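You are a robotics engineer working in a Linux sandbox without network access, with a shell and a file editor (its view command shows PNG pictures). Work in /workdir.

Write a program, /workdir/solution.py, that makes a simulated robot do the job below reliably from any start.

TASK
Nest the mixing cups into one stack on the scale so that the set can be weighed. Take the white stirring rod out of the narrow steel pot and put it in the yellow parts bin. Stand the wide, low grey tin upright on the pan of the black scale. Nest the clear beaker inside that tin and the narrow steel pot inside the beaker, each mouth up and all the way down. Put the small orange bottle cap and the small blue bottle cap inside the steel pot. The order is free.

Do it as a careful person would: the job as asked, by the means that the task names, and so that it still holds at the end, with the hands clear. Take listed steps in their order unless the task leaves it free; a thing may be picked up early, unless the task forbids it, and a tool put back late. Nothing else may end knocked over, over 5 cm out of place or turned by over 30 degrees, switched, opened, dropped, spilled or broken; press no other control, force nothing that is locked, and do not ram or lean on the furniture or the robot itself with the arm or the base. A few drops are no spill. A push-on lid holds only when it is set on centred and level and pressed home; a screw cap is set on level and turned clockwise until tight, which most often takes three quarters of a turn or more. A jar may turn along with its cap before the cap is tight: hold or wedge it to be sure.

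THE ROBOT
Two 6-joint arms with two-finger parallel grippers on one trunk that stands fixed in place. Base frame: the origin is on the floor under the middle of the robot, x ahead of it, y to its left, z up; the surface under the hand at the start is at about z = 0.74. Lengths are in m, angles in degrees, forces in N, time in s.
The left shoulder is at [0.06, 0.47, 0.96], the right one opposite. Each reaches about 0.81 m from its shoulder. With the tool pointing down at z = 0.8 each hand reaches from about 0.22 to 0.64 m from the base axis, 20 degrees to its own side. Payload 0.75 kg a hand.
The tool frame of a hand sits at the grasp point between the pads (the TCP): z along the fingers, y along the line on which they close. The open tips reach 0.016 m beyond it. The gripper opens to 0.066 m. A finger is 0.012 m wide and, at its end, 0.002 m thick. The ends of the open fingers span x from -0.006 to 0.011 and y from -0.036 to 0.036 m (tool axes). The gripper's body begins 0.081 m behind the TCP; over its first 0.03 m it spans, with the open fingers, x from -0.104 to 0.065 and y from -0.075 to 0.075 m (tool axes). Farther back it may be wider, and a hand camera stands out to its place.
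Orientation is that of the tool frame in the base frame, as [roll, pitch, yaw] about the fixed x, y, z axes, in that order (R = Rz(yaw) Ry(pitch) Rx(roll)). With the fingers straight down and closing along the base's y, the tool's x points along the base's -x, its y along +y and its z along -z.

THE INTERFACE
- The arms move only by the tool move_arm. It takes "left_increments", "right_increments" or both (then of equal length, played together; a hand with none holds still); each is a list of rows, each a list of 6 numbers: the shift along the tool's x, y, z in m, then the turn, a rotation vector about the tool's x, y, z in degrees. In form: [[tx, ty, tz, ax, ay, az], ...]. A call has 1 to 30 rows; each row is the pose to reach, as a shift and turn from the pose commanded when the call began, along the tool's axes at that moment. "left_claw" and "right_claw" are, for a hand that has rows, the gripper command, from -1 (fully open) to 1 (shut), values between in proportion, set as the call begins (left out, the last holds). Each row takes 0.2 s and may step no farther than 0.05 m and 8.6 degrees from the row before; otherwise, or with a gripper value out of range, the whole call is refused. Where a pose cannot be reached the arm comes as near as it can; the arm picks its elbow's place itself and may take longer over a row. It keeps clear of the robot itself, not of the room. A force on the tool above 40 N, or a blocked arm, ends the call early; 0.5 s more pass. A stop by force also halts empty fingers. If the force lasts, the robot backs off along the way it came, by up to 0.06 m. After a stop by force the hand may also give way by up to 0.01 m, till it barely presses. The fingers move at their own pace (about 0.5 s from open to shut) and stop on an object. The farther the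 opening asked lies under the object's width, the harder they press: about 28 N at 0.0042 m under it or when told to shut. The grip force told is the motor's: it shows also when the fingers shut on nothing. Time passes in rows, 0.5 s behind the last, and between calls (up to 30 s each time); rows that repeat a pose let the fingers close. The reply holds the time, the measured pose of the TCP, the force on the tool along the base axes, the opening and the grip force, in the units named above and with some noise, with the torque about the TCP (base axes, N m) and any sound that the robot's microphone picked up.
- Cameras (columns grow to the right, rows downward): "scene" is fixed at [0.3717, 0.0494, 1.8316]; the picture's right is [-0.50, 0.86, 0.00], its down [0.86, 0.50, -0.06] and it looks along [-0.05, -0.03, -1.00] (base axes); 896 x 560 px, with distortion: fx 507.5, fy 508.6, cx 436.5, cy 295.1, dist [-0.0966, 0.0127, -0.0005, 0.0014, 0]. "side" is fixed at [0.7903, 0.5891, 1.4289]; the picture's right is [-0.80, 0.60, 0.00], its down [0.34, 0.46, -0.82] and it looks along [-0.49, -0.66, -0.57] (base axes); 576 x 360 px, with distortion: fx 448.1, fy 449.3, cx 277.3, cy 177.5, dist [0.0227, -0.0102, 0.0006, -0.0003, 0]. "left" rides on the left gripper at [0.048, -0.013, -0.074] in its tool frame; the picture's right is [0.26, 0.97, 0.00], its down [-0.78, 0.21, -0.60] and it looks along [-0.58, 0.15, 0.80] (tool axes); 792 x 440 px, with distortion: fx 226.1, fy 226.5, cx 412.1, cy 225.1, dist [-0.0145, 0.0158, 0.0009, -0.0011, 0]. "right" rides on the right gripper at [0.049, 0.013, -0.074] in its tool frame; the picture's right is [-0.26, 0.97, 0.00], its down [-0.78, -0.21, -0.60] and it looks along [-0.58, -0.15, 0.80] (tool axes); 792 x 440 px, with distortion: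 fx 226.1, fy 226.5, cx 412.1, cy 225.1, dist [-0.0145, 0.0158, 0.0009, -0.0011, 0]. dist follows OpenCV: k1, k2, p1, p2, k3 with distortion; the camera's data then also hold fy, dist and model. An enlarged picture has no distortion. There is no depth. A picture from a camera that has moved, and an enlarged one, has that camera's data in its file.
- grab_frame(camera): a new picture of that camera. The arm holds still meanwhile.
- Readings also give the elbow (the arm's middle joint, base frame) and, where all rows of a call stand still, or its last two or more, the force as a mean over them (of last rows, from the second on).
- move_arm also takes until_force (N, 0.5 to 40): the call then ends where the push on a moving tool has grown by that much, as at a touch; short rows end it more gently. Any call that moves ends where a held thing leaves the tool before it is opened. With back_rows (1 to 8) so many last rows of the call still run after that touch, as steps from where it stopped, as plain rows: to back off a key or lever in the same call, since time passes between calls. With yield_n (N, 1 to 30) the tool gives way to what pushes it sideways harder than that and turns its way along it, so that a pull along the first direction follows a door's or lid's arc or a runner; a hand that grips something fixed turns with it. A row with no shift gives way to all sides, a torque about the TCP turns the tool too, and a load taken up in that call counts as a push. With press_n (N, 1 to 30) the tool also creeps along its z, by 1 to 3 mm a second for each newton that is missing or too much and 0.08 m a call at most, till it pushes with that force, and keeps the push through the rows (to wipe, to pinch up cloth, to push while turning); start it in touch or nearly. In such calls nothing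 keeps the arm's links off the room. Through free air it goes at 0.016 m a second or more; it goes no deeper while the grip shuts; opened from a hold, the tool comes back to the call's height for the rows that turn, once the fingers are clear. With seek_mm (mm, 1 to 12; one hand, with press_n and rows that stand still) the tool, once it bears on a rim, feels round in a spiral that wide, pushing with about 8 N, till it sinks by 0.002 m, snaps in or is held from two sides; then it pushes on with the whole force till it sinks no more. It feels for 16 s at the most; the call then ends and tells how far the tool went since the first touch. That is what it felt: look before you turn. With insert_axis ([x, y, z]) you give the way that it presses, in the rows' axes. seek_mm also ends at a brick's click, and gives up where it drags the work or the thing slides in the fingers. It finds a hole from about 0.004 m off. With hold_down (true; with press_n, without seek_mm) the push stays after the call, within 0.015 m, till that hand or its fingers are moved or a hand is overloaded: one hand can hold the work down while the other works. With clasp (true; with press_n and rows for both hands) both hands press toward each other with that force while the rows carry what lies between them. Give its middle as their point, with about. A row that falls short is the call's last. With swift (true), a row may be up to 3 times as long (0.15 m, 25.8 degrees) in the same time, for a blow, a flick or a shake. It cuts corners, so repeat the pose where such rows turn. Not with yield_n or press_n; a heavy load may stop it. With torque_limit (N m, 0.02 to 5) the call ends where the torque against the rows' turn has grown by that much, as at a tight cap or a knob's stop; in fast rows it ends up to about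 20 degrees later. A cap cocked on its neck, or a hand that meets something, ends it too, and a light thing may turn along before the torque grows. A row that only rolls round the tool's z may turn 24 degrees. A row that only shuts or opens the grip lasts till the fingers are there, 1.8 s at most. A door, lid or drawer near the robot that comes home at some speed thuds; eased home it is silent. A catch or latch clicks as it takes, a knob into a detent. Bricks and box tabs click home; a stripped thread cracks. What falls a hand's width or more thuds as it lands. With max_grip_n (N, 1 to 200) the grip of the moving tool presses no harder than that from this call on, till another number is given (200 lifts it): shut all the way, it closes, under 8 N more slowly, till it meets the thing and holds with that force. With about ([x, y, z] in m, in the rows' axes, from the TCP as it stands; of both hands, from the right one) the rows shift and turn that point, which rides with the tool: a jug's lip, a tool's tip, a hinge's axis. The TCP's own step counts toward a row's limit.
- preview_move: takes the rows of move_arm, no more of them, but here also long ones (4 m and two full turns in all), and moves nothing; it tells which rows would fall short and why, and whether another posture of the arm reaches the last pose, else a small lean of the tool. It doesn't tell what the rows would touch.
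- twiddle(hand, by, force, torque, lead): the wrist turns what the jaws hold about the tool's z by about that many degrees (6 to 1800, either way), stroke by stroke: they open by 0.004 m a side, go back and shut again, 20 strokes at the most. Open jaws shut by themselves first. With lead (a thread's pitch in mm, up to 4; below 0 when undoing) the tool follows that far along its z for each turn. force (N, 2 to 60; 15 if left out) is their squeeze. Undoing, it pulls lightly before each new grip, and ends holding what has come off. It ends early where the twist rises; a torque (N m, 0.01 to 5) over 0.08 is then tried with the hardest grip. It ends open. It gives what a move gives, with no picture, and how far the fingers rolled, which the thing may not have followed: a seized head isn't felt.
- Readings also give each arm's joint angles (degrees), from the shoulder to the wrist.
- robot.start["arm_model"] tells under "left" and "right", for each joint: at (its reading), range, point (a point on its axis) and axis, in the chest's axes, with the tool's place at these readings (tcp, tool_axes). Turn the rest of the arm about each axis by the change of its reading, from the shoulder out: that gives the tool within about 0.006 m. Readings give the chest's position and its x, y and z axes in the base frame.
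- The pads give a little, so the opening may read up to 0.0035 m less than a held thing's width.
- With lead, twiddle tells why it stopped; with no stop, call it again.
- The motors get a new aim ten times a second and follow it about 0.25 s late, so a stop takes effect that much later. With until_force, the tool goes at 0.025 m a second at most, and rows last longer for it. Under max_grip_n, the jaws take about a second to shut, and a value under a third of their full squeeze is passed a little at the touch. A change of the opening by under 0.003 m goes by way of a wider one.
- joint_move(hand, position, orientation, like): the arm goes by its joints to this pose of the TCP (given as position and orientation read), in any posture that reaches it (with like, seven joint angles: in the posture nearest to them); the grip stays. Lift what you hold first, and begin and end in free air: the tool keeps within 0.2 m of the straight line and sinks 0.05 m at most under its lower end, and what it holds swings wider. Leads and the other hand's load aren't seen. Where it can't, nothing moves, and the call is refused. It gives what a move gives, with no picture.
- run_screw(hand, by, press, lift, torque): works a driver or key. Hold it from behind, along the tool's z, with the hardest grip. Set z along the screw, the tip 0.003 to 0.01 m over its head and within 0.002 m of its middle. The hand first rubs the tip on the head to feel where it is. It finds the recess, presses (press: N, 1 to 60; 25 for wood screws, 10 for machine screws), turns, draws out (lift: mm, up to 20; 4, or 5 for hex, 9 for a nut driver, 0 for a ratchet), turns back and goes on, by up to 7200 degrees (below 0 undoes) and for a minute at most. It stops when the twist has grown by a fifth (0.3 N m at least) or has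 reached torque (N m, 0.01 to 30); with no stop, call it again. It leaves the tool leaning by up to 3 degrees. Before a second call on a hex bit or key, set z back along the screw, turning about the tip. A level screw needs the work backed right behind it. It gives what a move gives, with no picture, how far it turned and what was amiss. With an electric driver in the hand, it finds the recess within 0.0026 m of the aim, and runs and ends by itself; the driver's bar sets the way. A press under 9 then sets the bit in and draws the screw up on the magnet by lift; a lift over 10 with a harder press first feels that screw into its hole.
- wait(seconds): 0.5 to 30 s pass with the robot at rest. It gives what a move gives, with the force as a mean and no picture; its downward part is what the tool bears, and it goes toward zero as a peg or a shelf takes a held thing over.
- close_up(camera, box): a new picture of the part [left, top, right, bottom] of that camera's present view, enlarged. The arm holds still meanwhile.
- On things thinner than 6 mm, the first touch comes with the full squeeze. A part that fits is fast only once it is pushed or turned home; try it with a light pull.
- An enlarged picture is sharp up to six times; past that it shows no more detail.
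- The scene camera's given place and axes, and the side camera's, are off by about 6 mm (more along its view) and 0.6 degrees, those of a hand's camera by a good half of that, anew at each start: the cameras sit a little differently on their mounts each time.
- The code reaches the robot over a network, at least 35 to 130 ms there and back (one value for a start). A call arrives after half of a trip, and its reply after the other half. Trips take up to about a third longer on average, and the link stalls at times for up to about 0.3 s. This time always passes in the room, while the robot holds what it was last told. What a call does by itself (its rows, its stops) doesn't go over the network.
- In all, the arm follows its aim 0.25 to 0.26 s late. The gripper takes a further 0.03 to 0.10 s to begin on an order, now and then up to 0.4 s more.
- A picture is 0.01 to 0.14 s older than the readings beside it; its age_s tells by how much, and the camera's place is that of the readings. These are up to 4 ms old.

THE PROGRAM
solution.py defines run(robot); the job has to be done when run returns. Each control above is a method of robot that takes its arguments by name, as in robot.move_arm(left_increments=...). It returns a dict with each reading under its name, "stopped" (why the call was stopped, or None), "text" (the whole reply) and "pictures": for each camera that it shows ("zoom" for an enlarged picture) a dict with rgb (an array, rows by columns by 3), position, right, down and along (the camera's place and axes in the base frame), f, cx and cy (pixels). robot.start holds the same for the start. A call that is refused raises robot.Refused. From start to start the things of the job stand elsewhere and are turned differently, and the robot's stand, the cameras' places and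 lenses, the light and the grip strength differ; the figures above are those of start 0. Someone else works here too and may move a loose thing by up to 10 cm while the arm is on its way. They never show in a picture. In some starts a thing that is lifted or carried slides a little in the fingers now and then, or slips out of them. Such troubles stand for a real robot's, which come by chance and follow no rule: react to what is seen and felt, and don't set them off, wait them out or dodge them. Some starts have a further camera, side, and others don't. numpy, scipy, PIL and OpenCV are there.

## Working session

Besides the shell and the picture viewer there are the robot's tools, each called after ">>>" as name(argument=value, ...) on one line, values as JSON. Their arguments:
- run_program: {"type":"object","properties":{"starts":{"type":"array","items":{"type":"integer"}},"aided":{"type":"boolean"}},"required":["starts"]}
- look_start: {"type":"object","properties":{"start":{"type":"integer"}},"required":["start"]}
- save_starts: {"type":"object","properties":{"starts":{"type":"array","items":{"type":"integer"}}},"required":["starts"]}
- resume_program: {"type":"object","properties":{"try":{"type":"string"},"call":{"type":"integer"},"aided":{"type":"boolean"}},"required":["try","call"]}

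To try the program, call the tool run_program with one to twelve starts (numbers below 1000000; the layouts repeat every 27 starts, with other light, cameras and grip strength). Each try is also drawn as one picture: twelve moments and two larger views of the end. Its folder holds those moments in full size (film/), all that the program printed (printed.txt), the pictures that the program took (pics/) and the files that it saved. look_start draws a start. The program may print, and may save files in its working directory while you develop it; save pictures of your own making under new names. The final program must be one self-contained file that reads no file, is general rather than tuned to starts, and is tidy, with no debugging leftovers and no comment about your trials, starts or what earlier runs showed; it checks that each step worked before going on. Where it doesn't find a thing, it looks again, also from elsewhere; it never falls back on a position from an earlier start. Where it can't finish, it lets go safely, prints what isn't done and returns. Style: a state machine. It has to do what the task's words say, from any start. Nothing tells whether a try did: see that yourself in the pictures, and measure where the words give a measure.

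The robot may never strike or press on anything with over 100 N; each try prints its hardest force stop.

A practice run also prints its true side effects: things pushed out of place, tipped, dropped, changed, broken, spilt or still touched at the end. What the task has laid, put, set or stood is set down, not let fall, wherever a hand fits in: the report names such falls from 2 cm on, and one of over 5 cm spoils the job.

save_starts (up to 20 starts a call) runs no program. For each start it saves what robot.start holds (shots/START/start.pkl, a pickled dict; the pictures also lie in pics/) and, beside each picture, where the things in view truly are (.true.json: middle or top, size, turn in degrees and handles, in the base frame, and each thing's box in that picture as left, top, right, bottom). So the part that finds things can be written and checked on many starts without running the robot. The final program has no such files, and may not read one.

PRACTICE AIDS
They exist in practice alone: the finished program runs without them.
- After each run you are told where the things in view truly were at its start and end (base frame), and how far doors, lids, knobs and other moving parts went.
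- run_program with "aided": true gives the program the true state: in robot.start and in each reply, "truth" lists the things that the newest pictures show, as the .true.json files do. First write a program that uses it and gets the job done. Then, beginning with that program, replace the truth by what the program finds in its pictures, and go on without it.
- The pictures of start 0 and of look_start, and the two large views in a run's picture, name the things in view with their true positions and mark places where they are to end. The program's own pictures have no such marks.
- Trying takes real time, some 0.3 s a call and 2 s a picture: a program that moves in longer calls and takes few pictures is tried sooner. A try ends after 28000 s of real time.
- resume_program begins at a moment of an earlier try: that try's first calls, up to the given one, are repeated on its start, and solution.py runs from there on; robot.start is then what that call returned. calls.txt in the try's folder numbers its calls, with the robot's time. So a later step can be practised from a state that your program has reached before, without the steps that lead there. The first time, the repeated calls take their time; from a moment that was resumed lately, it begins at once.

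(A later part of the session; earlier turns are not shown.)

>>> run_program(starts=[108,109,111,113,116,120,123,127], aided=true)

```text
start 108: the program crashed; ended at 169 s after 133 calls; force stops 0; side effects: stick pot is still touched; picture: runs/031_start108/film.png
truly, at the start (base frame, m): stirring rod middle [0.319, 0.101, 0.816], turned -90.0 degrees; repair kit bin middle [0.458, 0.24, 0.802], turned -1.0 degrees; scrap tin middle [0.326, -0.236, 0.77], turned -1.0 degrees; bench scale pan top [0.487, -0.07, 0.758], turned -90.0 degrees; lab beaker middle [0.52, -0.26, 0.787], turned -4.0 degrees; stirrer pot middle [0.319, 0.12, 0.78], turned -90.0 degrees; lid middle [0.299, 0.0, 0.748], turned -90.0 degrees; lid middle [0.299, -0.13, 0.748], turned -90.0 degrees; bench scale tare button middle [0.383, -0.125, 0.759], slid to -0.0 (shut 0.0, open 0.002); bench scale middle [0.469, -0.07, 0.749], turned -90.0 degrees; bore gauge middle [0.649, -0.25, 0.91], turned -90.0 degrees; stator middle [0.5, -0.55, 0.907], turned 95.0 degrees
truly, at the end (base frame, m): stirring rod middle [0.455, 0.232, 0.75], turned -89.0 degrees; repair kit bin middle [0.458, 0.24, 0.802], turned -1.0 degrees; scrap tin middle [0.488, -0.072, 0.788], turned -3.0 degrees; bench scale pan top [0.487, -0.07, 0.758], turned -90.0 degrees; lab beaker middle [0.52, -0.26, 0.787], turned -4.0 degrees; stirrer pot middle [0.32, 0.119, 0.79], turned -92.0 degrees; lid middle [0.327, 0.125, 0.778], turned -82.0 degrees; lid middle [0.32, 0.119, 0.762], turned -78.0 degrees; bench scale middle [0.469, -0.07, 0.749], turned -90.0 degrees; bench scale tare button middle [0.383, -0.125, 0.759], slid to -0.0 (shut 0.0, open 0.002); barcode scanner middle [0.659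, 0.22, 0.836], turned 90.0 degrees; ink pad middle [0.679, -0.01, 0.748], turned -90.0 degrees; rubber stamp middle [0.709, 0.1, 0.778], turned -90.0 degrees; pad of route cards middle [0.37, 0.5, 0.745], turned -90.0 degrees; sponge middle [0.4, 0.65, 0.756]
truly, parts that move: bench scale tare button slides from 0 (shut) to 2 (open) mm: -0 at the start, -0 to -0 on the way, -0 at the end; barcode scanner trigger turns from 0 (shut) to 12 (open) degrees: -0 at the start, -0 to -0 on the way, -0 at the end; air valve turns from 0 (shut) to 90 (open) degrees: 90 at the start, 90 to 90 on the way, 90 at the end
Traceback (most recent call last):
  File "solution.py", line 1904, in run
    pickle.dump(robot.start, open('start.pkl', 'wb')); return Job(robot).run()
                                                              ~~~~~~~~~~~~~~^^
  File "solution.py", line 1479, in run
    state = getattr(self, state.name.lower())()
  File "solution.py", line 1918, in g
    try: r = f(self)
             ~^^^^^^
  File "solution.py", line 1653, in grasp
    self.measure_load()
    ~~~~~~~~~~~~~~~~~^^
  File "solution.py", line 1547, in measure_load
    view.hide_loop(self.bench.at[host].points(SHAPES[host].rim), 0.006)
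    ~~~~~~~~~~~~~~^^^^^^^^^^^^^^^^^^^^^^^^^^^^^^^^^^^^^^^^^^^^^^^^^^^^^
  File "solution.py", line 107, in hide_loop
    cv2.polylines(self.hidden, [np.clip(self.project(points), -9000, 9000).astype(np.int32)], True, 1, thickness)
    ~~~~~~~~~~~~~^^^^^^^^^^^^^^^^^^^^^^^^^^^^^^^^^^^^^^^^^^^^^^^^^^^^^^^^^^^^^^^^^^^^^^^^^^^^^^^^^^^^^^^^^^^^^^^^
cv2.error: OpenCV(4.12.0) /io/opencv/modules/imgproc/src/drawing.cpp:2057: error: (-215:Assertion failed) pts && npts && ncontours >= 0 && 0 <= thickness && thickness <= MAX_THICKNESS && 0 <= shift && shift <= XY_SHIFT in function 'polylines'

start 109: the program ran to its end; ended at 605 s after 351 calls; force stops 0; side effects: none; picture: runs/031_start109/film.png
truly, at the start (base frame, m): stirring rod middle [0.35, 0.189, 0.816], turned -90.0 degrees; repair kit bin middle [0.54, 0.268, 0.802], turned 0.0 degrees; scrap tin middle [0.319, -0.25, 0.77], turned 75.0 degrees; bench scale pan top [0.518, 0.018, 0.758], turned -90.0 degrees; lab beaker middle [0.444, -0.222, 0.787], turned -70.0 degrees; stirrer pot middle [0.35, 0.208, 0.78], turned -90.0 degrees; lid middle [0.33, 0.088, 0.748], turned -90.0 degrees; lid middle [0.33, -0.042, 0.748], turned -90.0 degrees; bench scale tare button middle [0.414, -0.037, 0.759], slid to -0.0 (shut 0.0, open 0.002); bench scale middle [0.5, 0.018, 0.749], turned -90.0 degrees; bore gauge middle [0.68, -0.162, 0.91], turned -90.0 degrees
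truly, at the end (base frame, m): stirring rod middle [0.54, 0.27, 0.75], turned -92.0 degrees; repair kit bin middle [0.538, 0.268, 0.802], turned -1.0 degrees; scrap tin middle [0.502, 0.018, 0.788], turned 78.0 degrees; bench scale pan top [0.518, 0.018, 0.758], turned -90.0 degrees; lab beaker middle [0.5, 0.017, 0.809], turned -36.0 degrees; stirrer pot middle [0.502, 0.016, 0.808], turned -100.0 degrees; lid middle [0.501, 0.015, 0.796], turned -86.0 degrees; lid middle [0.5, 0.016, 0.78], turned -78.0 degrees; stator middle [0.5, -0.55, 0.907], turned 95.0 degrees; pad of route cards middle [0.37, 0.5, 0.745], turned -90.0 degrees; sponge middle [0.4, 0.65, 0.756]
truly, parts that move: bench scale tare button slides from 0 (shut) to 2 (open) mm: -0 at the start, -0 to -0 on the way, -0 at the end; air valve turns from 0 (shut) to 90 (open) degrees: 90 at the start, 90 to 90 on the way, 90 at the end; index button slides from 0 (shut) to 4 (open) mm: -0 at the start, -0 to -0 on the way, -0 at the end; barcode scanner trigger turns from 0 (shut) to 12 (open) degrees: -0 at the start, -0 to -0 on the way, -0 at the end; earthing finger slides from 0 (shut) to 12 (open) mm: 6 at the start, 6 to 6 on the way, 6 at the end
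Done: the cups are nested on the scale.

start 111: the program ran to its end; ended at 900 s after 478 calls; force stops 0; side effects: none; picture: runs/031_start111/film.png
truly, at the start (base frame, m): stirring rod middle [0.4, 0.15, 0.816], turned -90.0 degrees; repair kit bin middle [0.58, 0.277, 0.802], turned -175.0 degrees; scrap tin middle [0.425, -0.235, 0.77], turned 46.0 degrees; bench scale pan top [0.568, -0.021, 0.758], turned -90.0 degrees; lab beaker middle [0.559, -0.299, 0.787], turned 122.0 degrees; stirrer pot middle [0.4, 0.169, 0.78], turned -90.0 degrees; lid middle [0.38, 0.049, 0.748], turned -90.0 degrees; lid middle [0.38, -0.081, 0.748], turned -90.0 degrees; bench scale tare button middle [0.464, -0.076, 0.759], slid to -0.0 (shut 0.0, open 0.002); bench scale middle [0.55, -0.021, 0.749], turned -90.0 degrees
truly, at the end (base frame, m): stirring rod middle [0.581, 0.275, 0.75], turned 96.0 degrees; repair kit bin middle [0.58, 0.277, 0.802], turned -175.0 degrees; scrap tin middle [0.555, -0.016, 0.788], turned 55.0 degrees; bench scale pan top [0.568, -0.021, 0.758], turned -90.0 degrees; lab beaker middle [0.554, -0.015, 0.809], turned 180.0 degrees; stirrer pot middle [0.552, -0.015, 0.806], turned -90.0 degrees; lid middle [0.555, -0.014, 0.794], turned -82.0 degrees; lid middle [0.551, -0.011, 0.778], turned -74.0 degrees; pad of route cards middle [0.42, 0.5, 0.745], turned -90.0 degrees; stator middle [0.55, -0.55, 0.907], turned 95.0 degrees
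truly, parts that move: bench scale tare button slides from 0 (shut) to 2 (open) mm: -0 at the start, -0 to -0 on the way, -0 at the end; barcode scanner trigger turns from 0 (shut) to 12 (open) degrees: -0 at the start, -0 to -0 on the way, -0 at the end; air valve turns from 0 (shut) to 90 (open) degrees: 90 at the start, 90 to 90 on the way, 90 at the end; index button slides from 0 (shut) to 4 (open) mm: -0 at the start, -0 to -0 on the way, -0 at the end; emergency stop slides from 0 (shut) to 8 (open) mm: 0 at the start, 0 to 0 on the way, 0 at the end; call button slides from 0 (shut) to 4 (open) mm: -0 at the start, -0 to -0 on the way, -0 at the end; earthing finger slides from 0 (shut) to 12 (open) mm: 6 at the start, 6 to 6 on the way, 6 at the end
seat: the pot is not all the way down
Done: the cups are nested on the scale.

start 113: the program ran to its end; ended at 687 s after 387 calls; force stops 0; side effects: none; picture: runs/031_start113/film.png
truly, at the start (base frame, m): stirring rod middle [0.3, 0.209, 0.816], turned -90.0 degrees; repair kit bin middle [0.456, 0.291, 0.802], turned -21.0 degrees; scrap tin middle [0.263, -0.154, 0.77], turned 149.0 degrees; bench scale pan top [0.468, 0.038, 0.758], turned -90.0 degrees; lab beaker middle [0.399, -0.269, 0.787], turned 119.0 degrees; stirrer pot middle [0.3, 0.228, 0.78], turned -90.0 degrees; lid middle [0.28, 0.108, 0.748], turned -90.0 degrees; lid middle [0.28, -0.022, 0.748], turned -90.0 degrees; bench scale tare button middle [0.364, -0.017, 0.759], slid to -0.0 (shut 0.0, open 0.002); bench scale middle [0.45, 0.038, 0.749], turned -90.0 degrees; bore gauge middle [0.63, -0.142, 0.91], turned -90.0 degrees; stator middle [0.45, -0.5, 0.907], turned 95.0 degrees
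truly, at the end (base frame, m): stirring rod middle [0.455, 0.298, 0.75], turned -108.0 degrees; repair kit bin middle [0.456, 0.291, 0.802], turned -21.0 degrees; scrap tin middle [0.471, 0.037, 0.788], turned 147.0 degrees; bench scale pan top [0.468, 0.038, 0.758], turned -90.0 degrees; lab beaker middle [0.476, 0.037, 0.809], turned 173.0 degrees; stirrer pot middle [0.474, 0.038, 0.807], turned -97.0 degrees; lid middle [0.475, 0.038, 0.795], turned -90.0 degrees; lid middle [0.476, 0.04, 0.779], turned -82.0 degrees; stator middle [0.45, -0.5, 0.907], turned 95.0 degrees; pad of route cards middle [0.32, 0.55, 0.745], turned -90.0 degrees; earthing finger middle [0.571, -0.5, 0.809], slid to 0.006 (shut 0.0, open 0.012); barcode scanner middle [0.64, 0.328, 0.836], turned 90.0 degrees
truly, parts that move: bench scale tare button slides from 0 (shut) to 2 (open) mm: -0 at the start, -0 to -0 on the way, -0 at the end; index button slides from 0 (shut) to 4 (open) mm: -0 at the start, -0 to -0 on the way, -0 at the end; earthing finger slides from 0 (shut) to 12 (open) mm: 6 at the start, 6 to 6 on the way, 6 at the end; barcode scanner trigger turns from 0 (shut) to 12 (open) degrees: -0 at the start, -0 to -0 on the way, -0 at the end; air valve turns from 0 (shut) to 90 (open) degrees: 90 at the start, 90 to 90 on the way, 90 at the end
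Done: the cups are nested on the scale.

start 116: the program ran to its end; ended at 647 s after 376 calls; force stops 0; side effects: none; picture: runs/031_start116/film.png
truly, at the start (base frame, m): stirring rod middle [0.4, 0.089, 0.816], turned -90.0 degrees; repair kit bin middle [0.529, 0.266, 0.802], turned -97.0 degrees; scrap tin middle [0.406, -0.26, 0.77], turned -126.0 degrees; bench scale pan top [0.568, -0.082, 0.758], turned -90.0 degrees; lab beaker middle [0.573, -0.31, 0.787], turned 118.0 degrees; stirrer pot middle [0.4, 0.108, 0.78], turned -90.0 degrees; lid middle [0.38, -0.012, 0.748], turned -90.0 degrees; lid middle [0.38, -0.142, 0.748], turned -90.0 degrees; bench scale tare button middle [0.464, -0.137, 0.759], slid to -0.0 (shut 0.0, open 0.002); bench scale middle [0.55, -0.082, 0.749], turned -90.0 degrees
truly, at the end (base frame, m): stirring rod middle [0.537, 0.263, 0.75], turned 172.0 degrees; repair kit bin middle [0.529, 0.266, 0.802], turned -97.0 degrees; scrap tin middle [0.559, -0.077, 0.788], turned -116.0 degrees; bench scale pan top [0.568, -0.082, 0.758], turned -90.0 degrees; lab beaker middle [0.563, -0.077, 0.809], turned 163.0 degrees; stirrer pot middle [0.561, -0.077, 0.808], turned -107.0 degrees; lid middle [0.559, -0.075, 0.796], turned -97.0 degrees; lid middle [0.56, -0.076, 0.78], turned -90.0 degrees; pad of route cards middle [0.42, 0.45, 0.745], turned -90.0 degrees; stator middle [0.55, -0.6, 0.907], turned 95.0 degrees; sponge middle [0.45, 0.6, 0.756]
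truly, parts that move: bench scale tare button slides from 0 (shut) to 2 (open) mm: -0 at the start, -0 to -0 on the way, -0 at the end; barcode scanner trigger turns from 0 (shut) to 12 (open) degrees: -0 at the start, -0 to -0 on the way, -0 at the end; air valve turns from 0 (shut) to 90 (open) degrees: 90 at the start, 90 to 90 on the way, 90 at the end; call button slides from 0 (shut) to 4 (open) mm: -0 at the start, -0 to -0 on the way, -0 at the end; earthing finger slides from 0 (shut) to 12 (open) mm: 6 at the start, 6 to 6 on the way, 6 at the end
Done: the cups are nested on the scale.

start 120: the program ran to its end; ended at 933 s after 506 calls; force stops 0; side effects: none; picture: runs/031_start120/film.png
truly, at the start (base frame, m): stirring rod middle [0.366, 0.101, 0.816], turned -90.0 degrees; repair kit bin middle [0.522, 0.205, 0.802], turned -163.0 degrees; scrap tin middle [0.373, -0.295, 0.77], turned 90.0 degrees; bench scale pan top [0.534, -0.07, 0.758], turned -90.0 degrees; lab beaker middle [0.516, -0.238, 0.787], turned 83.0 degrees; stirrer pot middle [0.366, 0.12, 0.78], turned -90.0 degrees; lid middle [0.346, 0.0, 0.748], turned -90.0 degrees; lid middle [0.346, -0.13, 0.748], turned -90.0 degrees; bench scale tare button middle [0.43, -0.125, 0.759], slid to -0.0 (shut 0.0, open 0.002); bench scale middle [0.516, -0.07, 0.749], turned -90.0 degrees; bore gauge middle [0.696, -0.25, 0.91], turned -90.0 degrees; stator middle [0.55, -0.55, 0.907], turned 95.0 degrees
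truly, at the end (base frame, m): stirring rod middle [0.525, 0.198, 0.75], turned -74.0 degrees; repair kit bin middle [0.522, 0.205, 0.802], turned -163.0 degrees; scrap tin middle [0.525, -0.067, 0.788], turned 100.0 degrees; bench scale pan top [0.534, -0.07, 0.758], turned -90.0 degrees; lab beaker middle [0.527, -0.067, 0.809], turned 91.0 degrees; stirrer pot middle [0.527, -0.065, 0.806], turned -128.0 degrees; lid middle [0.523, -0.067, 0.794], turned -123.0 degrees; lid middle [0.524, -0.067, 0.778], turned -117.0 degrees; stator middle [0.55, -0.55, 0.907], turned 95.0 degrees; pad of route cards middle [0.42, 0.5, 0.745], turned -90.0 degrees
truly, parts that move: bench scale tare button slides from 0 (shut) to 2 (open) mm: -0 at the start, -0 to -0 on the way, -0 at the end; air valve turns from 0 (shut) to 90 (open) degrees: 90 at the start, 90 to 90 on the way, 90 at the end; index button slides from 0 (shut) to 4 (open) mm: -0 at the start, -0 to -0 on the way, -0 at the end; earthing finger slides from 0 (shut) to 12 (open) mm: 6 at the start, 6 to 6 on the way, 6 at the end
seat: the pot is not all the way down
Done: the cups are nested on the scale.

start 123: the program crashed; ended at 172 s after 131 calls; force stops 0; side effects: stick pot is still touched; picture: runs/031_start123/film.png
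truly, at the start (base frame, m): stirring rod middle [0.305, 0.101, 0.816], turned -90.0 degrees; repair kit bin middle [0.445, 0.264, 0.802], turned 85.0 degrees; scrap tin middle [0.396, -0.23, 0.77], turned -149.0 degrees; bench scale pan top [0.473, -0.07, 0.758], turned -90.0 degrees; lab beaker middle [0.516, -0.374, 0.787], turned 174.0 degrees; stirrer pot middle [0.305, 0.12, 0.78], turned -90.0 degrees; lid middle [0.285, 0.0, 0.748], turned -90.0 degrees; lid middle [0.285, -0.13, 0.748], turned -90.0 degrees; bench scale tare button middle [0.369, -0.125, 0.759], slid to -0.0 (shut 0.0, open 0.002); bench scale middle [0.455, -0.07, 0.749], turned -90.0 degrees; bore gauge middle [0.635, -0.25, 0.91], turned -90.0 degrees; stator middle [0.5, -0.55, 0.907], turned 95.0 degrees; barcode scanner middle [0.645, 0.22, 0.836], turned 90.0 degrees
truly, at the end (base frame, m): stirring rod middle [0.454, 0.258, 0.75], turned -5.0 degrees; repair kit bin middle [0.445, 0.264, 0.802], turned 85.0 degrees; scrap tin middle [0.473, -0.07, 0.788], turned -137.0 degrees; bench scale pan top [0.473, -0.07, 0.758], turned -90.0 degrees; lab beaker middle [0.516, -0.374, 0.787], turned 174.0 degrees; stirrer pot middle [0.303, 0.123, 0.796], turned -88.0 degrees; lid middle [0.3, 0.122, 0.784], turned -81.0 degrees; lid middle [0.301, 0.12, 0.768], turned -79.0 degrees; bench scale middle [0.455, -0.07, 0.749], turned -90.0 degrees; bench scale tare button middle [0.369, -0.125, 0.759], slid to -0.0 (shut 0.0, open 0.002); barcode scanner middle [0.645, 0.22, 0.836], turned 90.0 degrees; ink pad middle [0.665, -0.01, 0.748], turned -90.0 degrees; rubber stamp middle [0.695, 0.1, 0.778], turned -90.0 degrees; pad of route cards middle [0.37, 0.5, 0.745], turned -90.0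 degrees; sponge middle [0.4, 0.65, 0.756]
truly, parts that move: bench scale tare button slides from 0 (shut) to 2 (open) mm: -0 at the start, -0 to -0 on the way, -0 at the end; air valve turns from 0 (shut) to 90 (open) degrees: 90 at the start, 90 to 90 on the way, 90 at the end; index button slides from 0 (shut) to 4 (open) mm: -0 at the start, -0 to -0 on the way, -0 at the end; earthing finger slides from 0 (shut) to 12 (open) mm: 6 at the start, 6 to 6 on the way, 6 at the end
Traceback (most recent call last):
  File "solution.py", line 1904, in run
    pickle.dump(robot.start, open('start.pkl', 'wb')); return Job(robot).run()
                                                              ~~~~~~~~~~~~~~^^
  File "solution.py", line 1479, in run
    state = getattr(self, state.name.lower())()
  File "solution.py", line 1918, in g
    try: r = f(self)
             ~^^^^^^
  File "solution.py", line 1653, in grasp
    self.measure_load()
    ~~~~~~~~~~~~~~~~~^^
  File "solution.py", line 1547, in measure_load
    view.hide_loop(self.bench.at[host].points(SHAPES[host].rim), 0.006)
    ~~~~~~~~~~~~~~^^^^^^^^^^^^^^^^^^^^^^^^^^^^^^^^^^^^^^^^^^^^^^^^^^^^^
  File "solution.py", line 107, in hide_loop
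    cv2.polylines(self.hidden, [np.clip(self.project(points), -9000, 9000).astype(np.int32)], True, 1, thickness)
    ~~~~~~~~~~~~~^^^^^^^^^^^^^^^^^^^^^^^^^^^^^^^^^^^^^^^^^^^^^^^^^^^^^^^^^^^^^^^^^^^^^^^^^^^^^^^^^^^^^^^^^^^^^^^^
cv2.error: OpenCV(4.12.0) /io/opencv/modules/imgproc/src/drawing.cpp:2057: error: (-215:Assertion failed) pts && npts && ncontours >= 0 && 0 <= thickness && thickness <= MAX_THICKNESS && 0 <= shift && shift <= XY_SHIFT in function 'polylines'

start 127: the program ran to its end; ended at 569 s after 356 calls; force stops 0; side effects: none; picture: runs/031_start127/film.png
truly, at the start (base frame, m): stirring rod middle [0.3, 0.189, 0.816], turned -90.0 degrees; repair kit bin middle [0.452, 0.285, 0.802], turned 5.0 degrees; scrap tin middle [0.409, -0.277, 0.77], turned 50.0 degrees; bench scale pan top [0.468, 0.018, 0.758], turned -90.0 degrees; lab beaker middle [0.49, -0.127, 0.787], turned 108.0 degrees; stirrer pot middle [0.3, 0.208, 0.78], turned -90.0 degrees; lid middle [0.28, 0.088, 0.748], turned -90.0 degrees; lid middle [0.28, -0.042, 0.748], turned -90.0 degrees; bench scale tare button middle [0.364, -0.037, 0.759], slid to -0.0 (shut 0.0, open 0.002); bench scale middle [0.45, 0.018, 0.749], turned -90.0 degrees; bore gauge middle [0.63, -0.162, 0.91], turned -90.0 degrees; barcode scanner middle [0.64, 0.308, 0.836], turned 90.0 degrees; stator middle [0.45, -0.5, 0.907], turned 95.0 degrees
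truly, at the end (base frame, m): stirring rod middle [0.451, 0.293, 0.75], turned 97.0 degrees; repair kit bin middle [0.452, 0.285, 0.802], turned 5.0 degrees; scrap tin middle [0.465, 0.02, 0.788], turned 70.0 degrees; bench scale pan top [0.468, 0.018, 0.758], turned -90.0 degrees; lab beaker middle [0.467, 0.019, 0.809], turned 149.0 degrees; stirrer pot middle [0.466, 0.02, 0.808], turned -95.0 degrees; lid middle [0.462, 0.024, 0.796], turned -79.0 degrees; lid middle [0.464, 0.024, 0.78], turned -72.0 degrees; stator middle [0.45, -0.5, 0.907], turned 95.0 degrees; pad of route cards middle [0.32, 0.55, 0.745], turned -90.0 degrees; earthing finger middle [0.571, -0.5, 0.809], slid to 0.006 (shut 0.0, open 0.012)
truly, parts that move: bench scale tare button slides from 0 (shut) to 2 (open) mm: -0 at the start, -0 to -0 on the way, -0 at the end; earthing finger slides from 0 (shut) to 12 (open) mm: 6 at the start, 6 to 6 on the way, 6 at the end; air valve turns from 0 (shut) to 90 (open) degrees: 90 at the start, 90 to 90 on the way, 90 at the end; index button slides from 0 (shut) to 4 (open) mm: -0 at the start, -0 to -0 on the way, -0 at the end; barcode scanner trigger turns from 0 (shut) to 12 (open) degrees: -0 at the start, -0 to -0 on the way, -0 at the end
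Done: the cups are nested on the scale.
```

```bash
cd /workdir && for r in runs/031_*; do echo "== $r $(tail -n 3 $r/log.txt | grep -o 'real [0-9]*' | tail -1)"; grep "XX\|!!" $r/log.txt | cut -c1-200; done; for s in 109 111 120; do echo "=== $s"; grep -v "   L[0-9]" runs/031_start$s/log.txt | awk '/==> \(.push/{f=1} /==> \(.beaker/{f=0} f' | grep -v "^SURVEY\|^PLAN\|  AT" | cut -c1-900; done
```

```text
== runs/031_start108 
  XX error OpenCV(4.12.0) /io/opencv/modules/imgproc/src/drawing.cpp:2057: error: (-215:Assertion failed) pts && npts && ncontours >= 0 && 0 <= thickness && thickness <= MAX_THICKNESS && 0 <= shift &&
== runs/031_start109 real 1437
== runs/031_start111 real 1979
  XX Setback the pot is not all the way down
== runs/031_start113 real 1660
== runs/031_start116 real 1576
== runs/031_start120 real 1977
  XX Setback the pot is not all the way down
== runs/031_start123 
  XX error OpenCV(4.12.0) /io/opencv/modules/imgproc/src/drawing.cpp:2057: error: (-215:Assertion failed) pts && npts && ncontours >= 0 && 0 <= thickness && thickness <= MAX_THICKNESS && 0 <= shift &&
== runs/031_start127 real 1469
=== 109
  ==> ('push', 'left', -1) host None tilt 12 cost 0.6 [336.8 -17.1 835. ]
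PRESS #199 t=253 real 566 w 0.0107 tip [ 270.6  402.3 1078.4] bias [ 2.8 13.4  0.7] skew [-0.1  0.1  0.1]
   gauge 20.5 off [-0.5  2.1 -0.3] sup 0.73  TRUE rise 20.2 tilts 1 0
   gauge 20.0 off [ 0.5 -0.3  1.2] sup 0.85  TRUE rise 20.2 tilts 1 0
   bear #250 137 s from [ 0.1 -0.8 18.3] z/lead/F 18.3/0/6{[0. 0.] t0 rd[0. 0.]} 14.0/1/5 11.8/4/8 10.2/7/10 8.5/10/13{[0. 0.] t0 rd[ 1.3 -1.7]} 6.9/14/15 4.3/16/18 3.3/20/20 0.8/20/16{[ 0. -1.] t0 rd[ 2.  -2.7]} 0.2/25/24 -2.0/20/18 -2.4/25/21 -4.4/24/19{[-0.9  1.1] t0 rd[ 1.1 -1.7]} -6.1/27/21 -7.9/26/20 -9.4/28/21 -10.9/28/22{[-0.8  0.1] t0 rd[ 1.4 -2.4]} -12.4/27/19 -14.2/29/22 -15.5/28/22 -15.7/27/21{[-0.8  1.2] t0 rd[ 1.2 -1.1]} -15.7/29/23 -15.8/27/20 -15.9/30/24 side [ 1.7 -1.6] F [1.2, -1.2, 23.9] w 0.0410  TRUE rise -5.8 tilts 0 0
   gauge -5.0 off [-1.4  2.  -0.7] sup 0.75  TRUE rise -5.8 tilts 0 0
SEAT #254 t=412 real 977 w 0.0200 tip [298.8 -17.2 896.5] bias [3.6 8.5 0.4] skew [-1.   0.6  0.2]
   gauge -4.5 off [-0.4 -0.8  0.4] sup 0.82  TRUE rise -5.8 tilts 0 0
   mv [1.5 0.1 0.6] [-1.9 -0.7  0.2] [-0.9  0.7 -2.7] [0.  0.5 0.1] q [ 0.  58.6 -0.1]
   sink #262 1.5 lag 0.4 side [0.9 1. ] F [0.1, -1.4, 5.1] w 0.0200 
   shut #263 w 0.0031 Fg 3.7 tip [-29.1 -13.6  -0.3]
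   bear #294 103 s from [-29.1 -13.6  -0.3] z/lead/F -0.3/-0/6{[0. 0.] t0 rd[0. 0.]} -0.4/5/8 -3.3/7/10 -3.9/11/16 -4.5/14/16{[ 2. -3.] t0 rd[ 2.2 -3.8]} -5.0/17/16 -5.4/19/16 -5.8/22/19 -6.5/21/17{[ 2. -3.] t1 rd[ 1.5 -3.1]} -6.7/22/18 -7.0/22/17 -7.3/23/18 -7.3/23/19{[ 2. -2.] t1 rd[ 1.8 -2.3]} -7.4/22/17 -7.4/23/17 side [ 2.1 -2. ] F [-0.2, -0.6, 16.9] w 0.0032  TRUE rise -8.8 tilts 0 0
   gauge -8.5 off [10.1  0.1 -0.2] sup 0.72  TRUE rise -8.8 tilts 0 0
=== 111
  ==> ('push', 'left', 1) host None tilt 12 cost 0.7 [387.1  -5.2 835. ]
PRESS #205 t=260 real 597 w 0.0107 tip [ 277.8  376.5 1079. ] bias [  9.7 -11.9   1.1] skew [-2.1  2.3  0.9]
   gauge 20.5 off [-0.9  1.  -0.4] sup 0.80  TRUE rise 20.2 tilts 1 0
   gauge 20.0 off [0.3 0.  1.5] sup 0.89  TRUE rise 20.2 tilts 1 0
   bear #264 170 s from [ 1.4 -2.4 19.1] z/lead/F 19.1/1/6{[0. 0.] t0 rd[0. 0.]} 14.6/2/6 11.9/4/9 9.4/6/11 7.8/10/14{[-1. -1.] t0 rd[ 2.3 -1.4]} 6.5/13/15 4.9/17/17 4.2/21/20 2.0/21/18{[-1. -1.] t0 rd[ 2.7 -2.3]} 1.6/26/20 -0.7/26/19 -3.0/28/22 -4.8/26/19{[-3.  -1.1] t0 rd[ 1.3 -2.1]} -6.7/28/21 -8.1/27/20 -9.8/28/22 -11.3/26/20{[-4.1 -0.2] t0 rd[ 0.4 -1.3]} -12.7/28/23 -14.1/26/19 -15.7/29/24 -16.7/26/20{[-4.1 -1.2] t0 rd[ 1.3 -2.1]} -17.2/29/23 -17.5/27/23 -17.6/26/20 -17.8/28/23{[-4.1 -0.2] t0 rd[ 2.1 -1.8]} -17.8/27/21 -17.9/28/22 side [ 1.9 -1.3] F [1.1, -3.9, 22.0] w 0.0412  TRUE rise -6.8 tilts 0 0
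   gauge -6.5 off [-3.9  0.3 -1.1] sup 0.78  TRUE rise -6.8 tilts 0 0
SEAT #268 t=453 real 1097 w 0.0203 tip [404.9  29.6 898.1] bias [ 12.1 -11.4   0.3] skew [-2.8 -0.3  1. ]
   gauge -6.5 off [ 0.6 -0.2  1. ] sup 0.86  TRUE rise -6.8 tilts 0 0
   mv [ 2.9 -0.1  0. ] [ 0.8 -2.1  1.6] [ 1.3 -0.   0.8] [ 1.6  1.3 -0.2] q [-0.2 57.7 -0.1]
   sink #276 1.5 lag -1.4 side [-0.7  1. ] F [1.8, -2.1, 3.3] w 0.0203 
   shut #277 w 0.0026 Fg 17.2 tip [27.3 22.8 -2.6]
   bear #298 66 s from [27.3 22.8 -2.6] z/lead/F -2.6/-3/2{[0. 0.] t1 rd[0. 0.]} -2.6/2/12 -3.0/7/15 -4.0/10/16 -4.0/14/16{[ 2. -2.] t0 rd[ 2.3 -2.6]} -4.9/15/17 -5.0/17/18 -5.0/17/17 -5.1/19/19{[ 1. -1.] t0 rd[ 2.2 -2. ]} -5.0/17/17 side [ 1.5 -1.6] F [5.7, -6.4, 17.1] w 0.0026  TRUE rise -6.8 tilts 1 0
   gauge -6.5 off [ 0.2 -1.2  0. ] sup 0.79  TRUE rise -5.8 tilts 0 0
   gauge -4.5 off [-0.3 -1.1 -1.2] sup 0.87  TRUE rise -5.8 tilts 0 0
   sink #308 1.5 lag -0.4 side [ 0.3 -0.3] F [4.0, -5.4, 4.9] w 0.0194 
   shut #309 w 0.0061 Fg 4.5 tip [27.4 21.8 -3.6]
   gauge 1.5 off [ 1.7  3.3 -5.4] sup 0.71  TRUE rise -5.8 tilts 0 0
   mv [0.5 2.3 1.3] [ 1.2 -1.7 -0.1] [0.1 0.1 0.9] q [-0.1 58.4 -0.1]
   gauge -4.5 off [-0.4  0.4  5.3] sup 0.87  TRUE rise -5.8 tilts 0 0
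   sink #320 1.5 lag -2.9 side [-0.6  0.3] F [-1.8, 2.1, 4.3] w 0.0203 
   shut #321 w 0.0067 Fg 5.7 tip [25.  21.3 -5.2]
   gauge 2.5 off [ 1.5  0.7 -6.3] sup 0.72  TRUE rise -5.8 tilts 0 0
  XX Setback the pot is not all the way down
RECOVER #325 t=586 real 1374 w 0.0197 tip [399.9  30.1 900.4] bias [  8.6 -14.1   7.3] skew [-3.  -2.2  0.9]
  ==> ('push', 'right', -1) host None tilt 12 cost 0.7 [386.  -0. 835.]
PRESS #336 t=597 real 1396 w 0.0142 tip [ 278.6 -395.7 1080.4] bias [ 7.9 -5.   1.4] skew [-2.9 -0.7  1.4]
   gauge -6.5 off [ 1.7 -6.  -1.9] sup 0.71  TRUE rise -5.8 tilts 0 0
   mv [-1.3 -0.1 -2.5] [1.  2.1 4.8] [-0.7 -1.4 -4.6] [0.6 1.  2.6] q [ 0.1 61.1  0.1]
   gauge -6.5 off [-0.   0.1  0.6] sup 0.82  TRUE rise -5.8 tilts 0 0
   mv [ 0.2 -1.2 -1.3] [-1.  -0.7 -3. ] [-0.1  1.5  1.8] [-0.6 -0.8 -1. ] q [ 0.1 57.2 -0.1]
   bear #374 58 s from [ 0.5  0.8 -9.5] z/lead/F -9.5/-1/-5{[0. 0.] t0 rd[0. 0.]} -10.8/3/-3 -11.5/7/-0 -12.3/11/1 -14.8/14/3{[ 1. -1.] t1 rd[2.  1.9]} -14.7/19/6 -14.9/24/9 -15.0/28/12 -15.2/33/14{[1. 0.] t1 rd[2.8 3.9]} -15.3/38/18 -15.3/43/19 -15.5/47/20 -15.6/49/20{[2. 0.] t0 rd[3.3 4.5]} -15.6/52/22 -16.0/52/21 -15.8/53/21 side [2.  1.5] F [4.2, 7.7, 21.2] w 0.0444  TRUE rise -5.8 tilts 0 0
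   gauge -5.5 off [-3.3 -6.9  0.2] sup 0.69  TRUE rise -5.8 tilts 0 0
SEAT #378 t=686 real 1527 w 0.0203 tip [401.  -29.7 894.8] bias [9.5 7.5 2.5] skew [-3.2 -1.   1.5]
   gauge -6.0 off [ 0.1 -0.9  0.6] sup 0.79  TRUE rise -5.8 tilts 0 0
   sink #384 1.5 lag -1.9 side [0.6 0.2] F [0.5, 2.9, 6.2] w 0.0203 
   shut #385 w 0.0029 Fg 3.5 tip [ 25.  -21.2  -4.8]
   bear #421 120 s from [ 25.  -21.2  -4.8] z/lead/F -4.8/-5/0{[0. 0.] t0 rd[0. 0.]} -5.6/-1/8 -6.1/4/9 -6.6/8/15 -7.3/12/16{[2. 3.] t0 rd[2.5 2.9]} -7.9/14/15 -8.4/18/17 -9.2/18/17 -9.7/18/18{[2. 3.] t0 rd[1.8 2.9]} -10.3/17/18 -10.7/16/16 -11.2/19/18 -11.6/19/17{[1. 1.] t1 rd[1.  0.9]} -12.0/20/19 -11.9/19/16 -12.0/22/20 -12.0/20/18{[2. 2.] t1 rd[2.  1.7]} side [2.  1.7] F [-1.9, -3.1, 17.6] w 0.0029  TRUE rise -11.8 tilts 1 0
   gauge -11.0 off [-2.5 -0.8 -0.8] sup 0.74  TRUE rise -10.8 tilts 0 0
=== 120
  ==> ('push', 'left', 1) host None tilt 12 cost 0.7 [353.5  -1.8 835. ]
PRESS #234 t=309 real 664 w 0.0106 tip [ 272.3  396.6 1073.2] bias [ 3.9  8.  -2.1] skew [ 0.2  1.2 -0.1]
   gauge 20.0 off [-0.8 -0.1 -0.7] sup 0.80  TRUE rise 19.2 tilts 1 0
   gauge 18.0 off [-0.4 -0.5  2.3] sup 0.90  TRUE rise 19.2 tilts 1 0
   bear #289 148 s from [ 1.  -1.4 16.7] z/lead/F 16.7/1/6{[0. 0.] t0 rd[0. 0.]} 12.2/1/5 10.0/4/9 7.6/7/11 5.7/10/13{[0. 0.] t0 rd[ 1.4 -2.2]} 4.6/14/16 4.3/18/19 -1.0/18/17 -1.5/22/22{[ 1. -2.] t0 rd[ 2.7 -4.9]} -4.2/20/18 -4.7/25/23 -6.4/21/18 -6.7/26/22{[-0.1 -0.1] t0 rd[ 2.2 -2.6]} -8.5/24/19 -10.5/26/20 -11.9/27/21 -13.5/27/21{[-0.2  0.9] t0 rd[ 1.5 -2. ]} -15.2/27/22 -16.7/25/20 -17.1/28/23 -17.3/27/23{[-1.2  0.9] t0 rd[ 1.3 -2.4]} -17.4/25/20 -17.6/27/22 -17.6/27/22 -17.6/27/23{[-1.2  0.9] t0 rd[ 1.4 -2.3]} side [ 1.4 -2.3] F [1.6, -3.6, 23.3] w 0.0407  TRUE rise -5.8 tilts 0 0
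   gauge -5.5 off [-0.2  1.8 -1.6] sup 0.79  TRUE rise -5.8 tilts 0 0
SEAT #293 t=481 real 1107 w 0.0198 tip [368.4  30.9 898.2] bias [ 2.8  5.  -1.1] skew [-2.3  1.2  0.4]
   gauge -5.5 off [-1.8 -0.9  0.7] sup 0.88  TRUE rise -5.8 tilts 0 0
   sink #299 1.5 lag -0.9 side [-0.5  0.4] F [-1.6, 2.4, 4.5] w 0.0198 
   shut #300 w 0.0027 Fg 10.1 tip [27.3 19.1 -1.3]
   bear #319 51 s from [27.3 19.1 -1.3] z/lead/F -1.3/-1/6{[0. 0.] t0 rd[0. 0.]} -1.0/4/10 -1.2/9/14 -1.3/14/18 -1.4/14/16{[ 1. -1.] t0 rd[ 1.4 -1.9]} -1.4/16/14 -1.6/21/22 -1.4/19/19 -1.4/18/18{[ 0. -1.] t0 rd[ 0.4 -1.7]} -1.6/19/16 side [ 0.1 -1.6] F [4.3, -4.4, 16.3] w 0.0027  TRUE rise -3.8 tilts 1 0
   gauge 3.0 off [-1.8  2.3 -6.8] sup 0.76  TRUE rise -3.8 tilts 0 0
   gauge 4.5 off [-1.2  0.9 -2.1] sup 0.81  TRUE rise -3.8 tilts 0 0
   sink #328 1.5 lag -1.9 side [-1.4  1.6] F [5.0, -5.9, 4.8] w 0.0194 
   shut #329 w 0.0065 Fg 12.1 tip [26.1 18.1 -2.5]
   gauge 5.0 off [1.2 0.3 0.5] sup 0.72  TRUE rise -3.8 tilts 0 0
   gauge 3.0 off [-1.2  0.5  1. ] sup 0.83  TRUE rise -3.8 tilts 0 0
   mv [ 2.  -1.   0.7] [-0.6  2.6 -3.4] [-0.7  1.2 -2.6] [ 0.1 -1.7  2.4] q [ 0.  55.4  0.3]
   sink #341 1.5 lag -0.1 side [-0.7  0.7] F [-9.0, 12.9, 1.0] w 0.0201 
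   shut #342 w 0.0065 Fg 4.1 tip [27.8 18.  -0.4]
   gauge 5.5 off [ 2.8 -0.  -1.6] sup 0.71  TRUE rise -3.8 tilts 0 0
  XX Setback the pot is not all the way down
RECOVER #346 t=599 real 1337 w 0.0201 tip [367.3  33.2 897.3] bias [4.6 2.5 6.3] skew [-1.2 -0.3  0.2]
  ==> ('push', 'right', -1) host None tilt 12 cost 0.7 [351.1   4.7 835. ]
PRESS #357 t=611 real 1361 w 0.0141 tip [ 275.  -392.  1079.2] bias [ 4.6 -2.2  0.4] skew [ 0.2  2.3 -0.1]
   gauge -4.0 off [2.1 4.2 1.4] sup 0.76  TRUE rise -3.8 tilts 0 0
   gauge -5.0 off [-2.   1.3  0.7] sup 0.89  TRUE rise -3.8 tilts 0 0
   mv [ 0.5  0.4 -1.6] [-0.1 -1.3 -3.2] [1.2 1.  2.4] [ 0.2 -0.1 -0.5] q [-0.1 56.5 -0.1]
   bear #399 78 s from [ 1.3  1.7 -7.5] z/lead/F -7.5/-0/-3{[0. 0.] t0 rd[0. 0.]} -9.6/2/-3 -10.6/6/-2 -11.5/10/1 -12.3/15/1{[0. 0.] t0 rd[0.8 2.1]} -13.7/18/8 -13.9/23/8 -14.1/28/12 -14.2/33/14{[1. 1.] t0 rd[1.5 2.8]} -14.5/38/17 -14.6/42/20 -15.7/45/18 -15.9/50/24{[1. 1.] t0 rd[2.1 3.9]} -16.2/47/20 -16.8/50/21 -16.8/50/22 -16.9/50/20{[ 0. -2.] t0 rd[0.5 0.6]} -17.0/53/23 -17.2/51/21 side [ 0.2 -0.1] F [2.2, 1.6, 21.3] w 0.0414  TRUE rise -6.8 tilts 1 2
   gauge -6.5 off [ -5.9 -10.8  -0.8] sup 0.91  TRUE rise -6.8 tilts 0 0
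SEAT #403 t=717 real 1527 w 0.0205 tip [372.9 -19.6 895.3] bias [ 9.5  3.5 -0.5] skew [ 0.3  2.4 -0.1]
   gauge -7.5 off [-0.6  0.6  0.1] sup 0.87  TRUE rise -6.8 tilts 0 0
   mv [2.4 0.3 0.7] [-1.1  1.4 -0.8] [-0.   0.5 -0.6] q [-0.1 55.6  0. ]
   sink #411 1.5 lag -0.0 side [ 0.7 -0.9] F [1.4, 3.6, 6.8] w 0.0205 
   shut #412 w 0.0030 Fg 4.0 tip [ 28.3 -20.1  -1.3]
   bear #448 115 s from [ 28.3 -20.1  -1.3] z/lead/F -1.3/-1/5{[0. 0.] t0 rd[0. 0.]} -1.5/3/8 -3.9/6/9 -5.1/10/14 -5.4/15/20{[2. 2.] t2 rd[4.4 3. ]} -6.1/12/14 -6.2/17/21 -6.7/14/17 -7.1/15/17{[1. 2.] t0 rd[2.1 2.8]} -7.5/16/16 -8.1/19/18 -8.4/19/18 -8.8/19/17{[1. 2.] t0 rd[1.8 2.1]} -9.2/20/18 -9.5/19/18 -9.5/19/18 -9.5/20/19{[1. 1.] t0 rd[1.9 2.3]} -9.5/18/17 side [1.9 2.4] F [-0.9, -1.7, 17.3] w 0.0030  TRUE rise -11.8 tilts 1 0
   gauge -11.0 off [0.9 3.6 0.1] sup 0.87  TRUE rise -10.8 tilts 0 0
```

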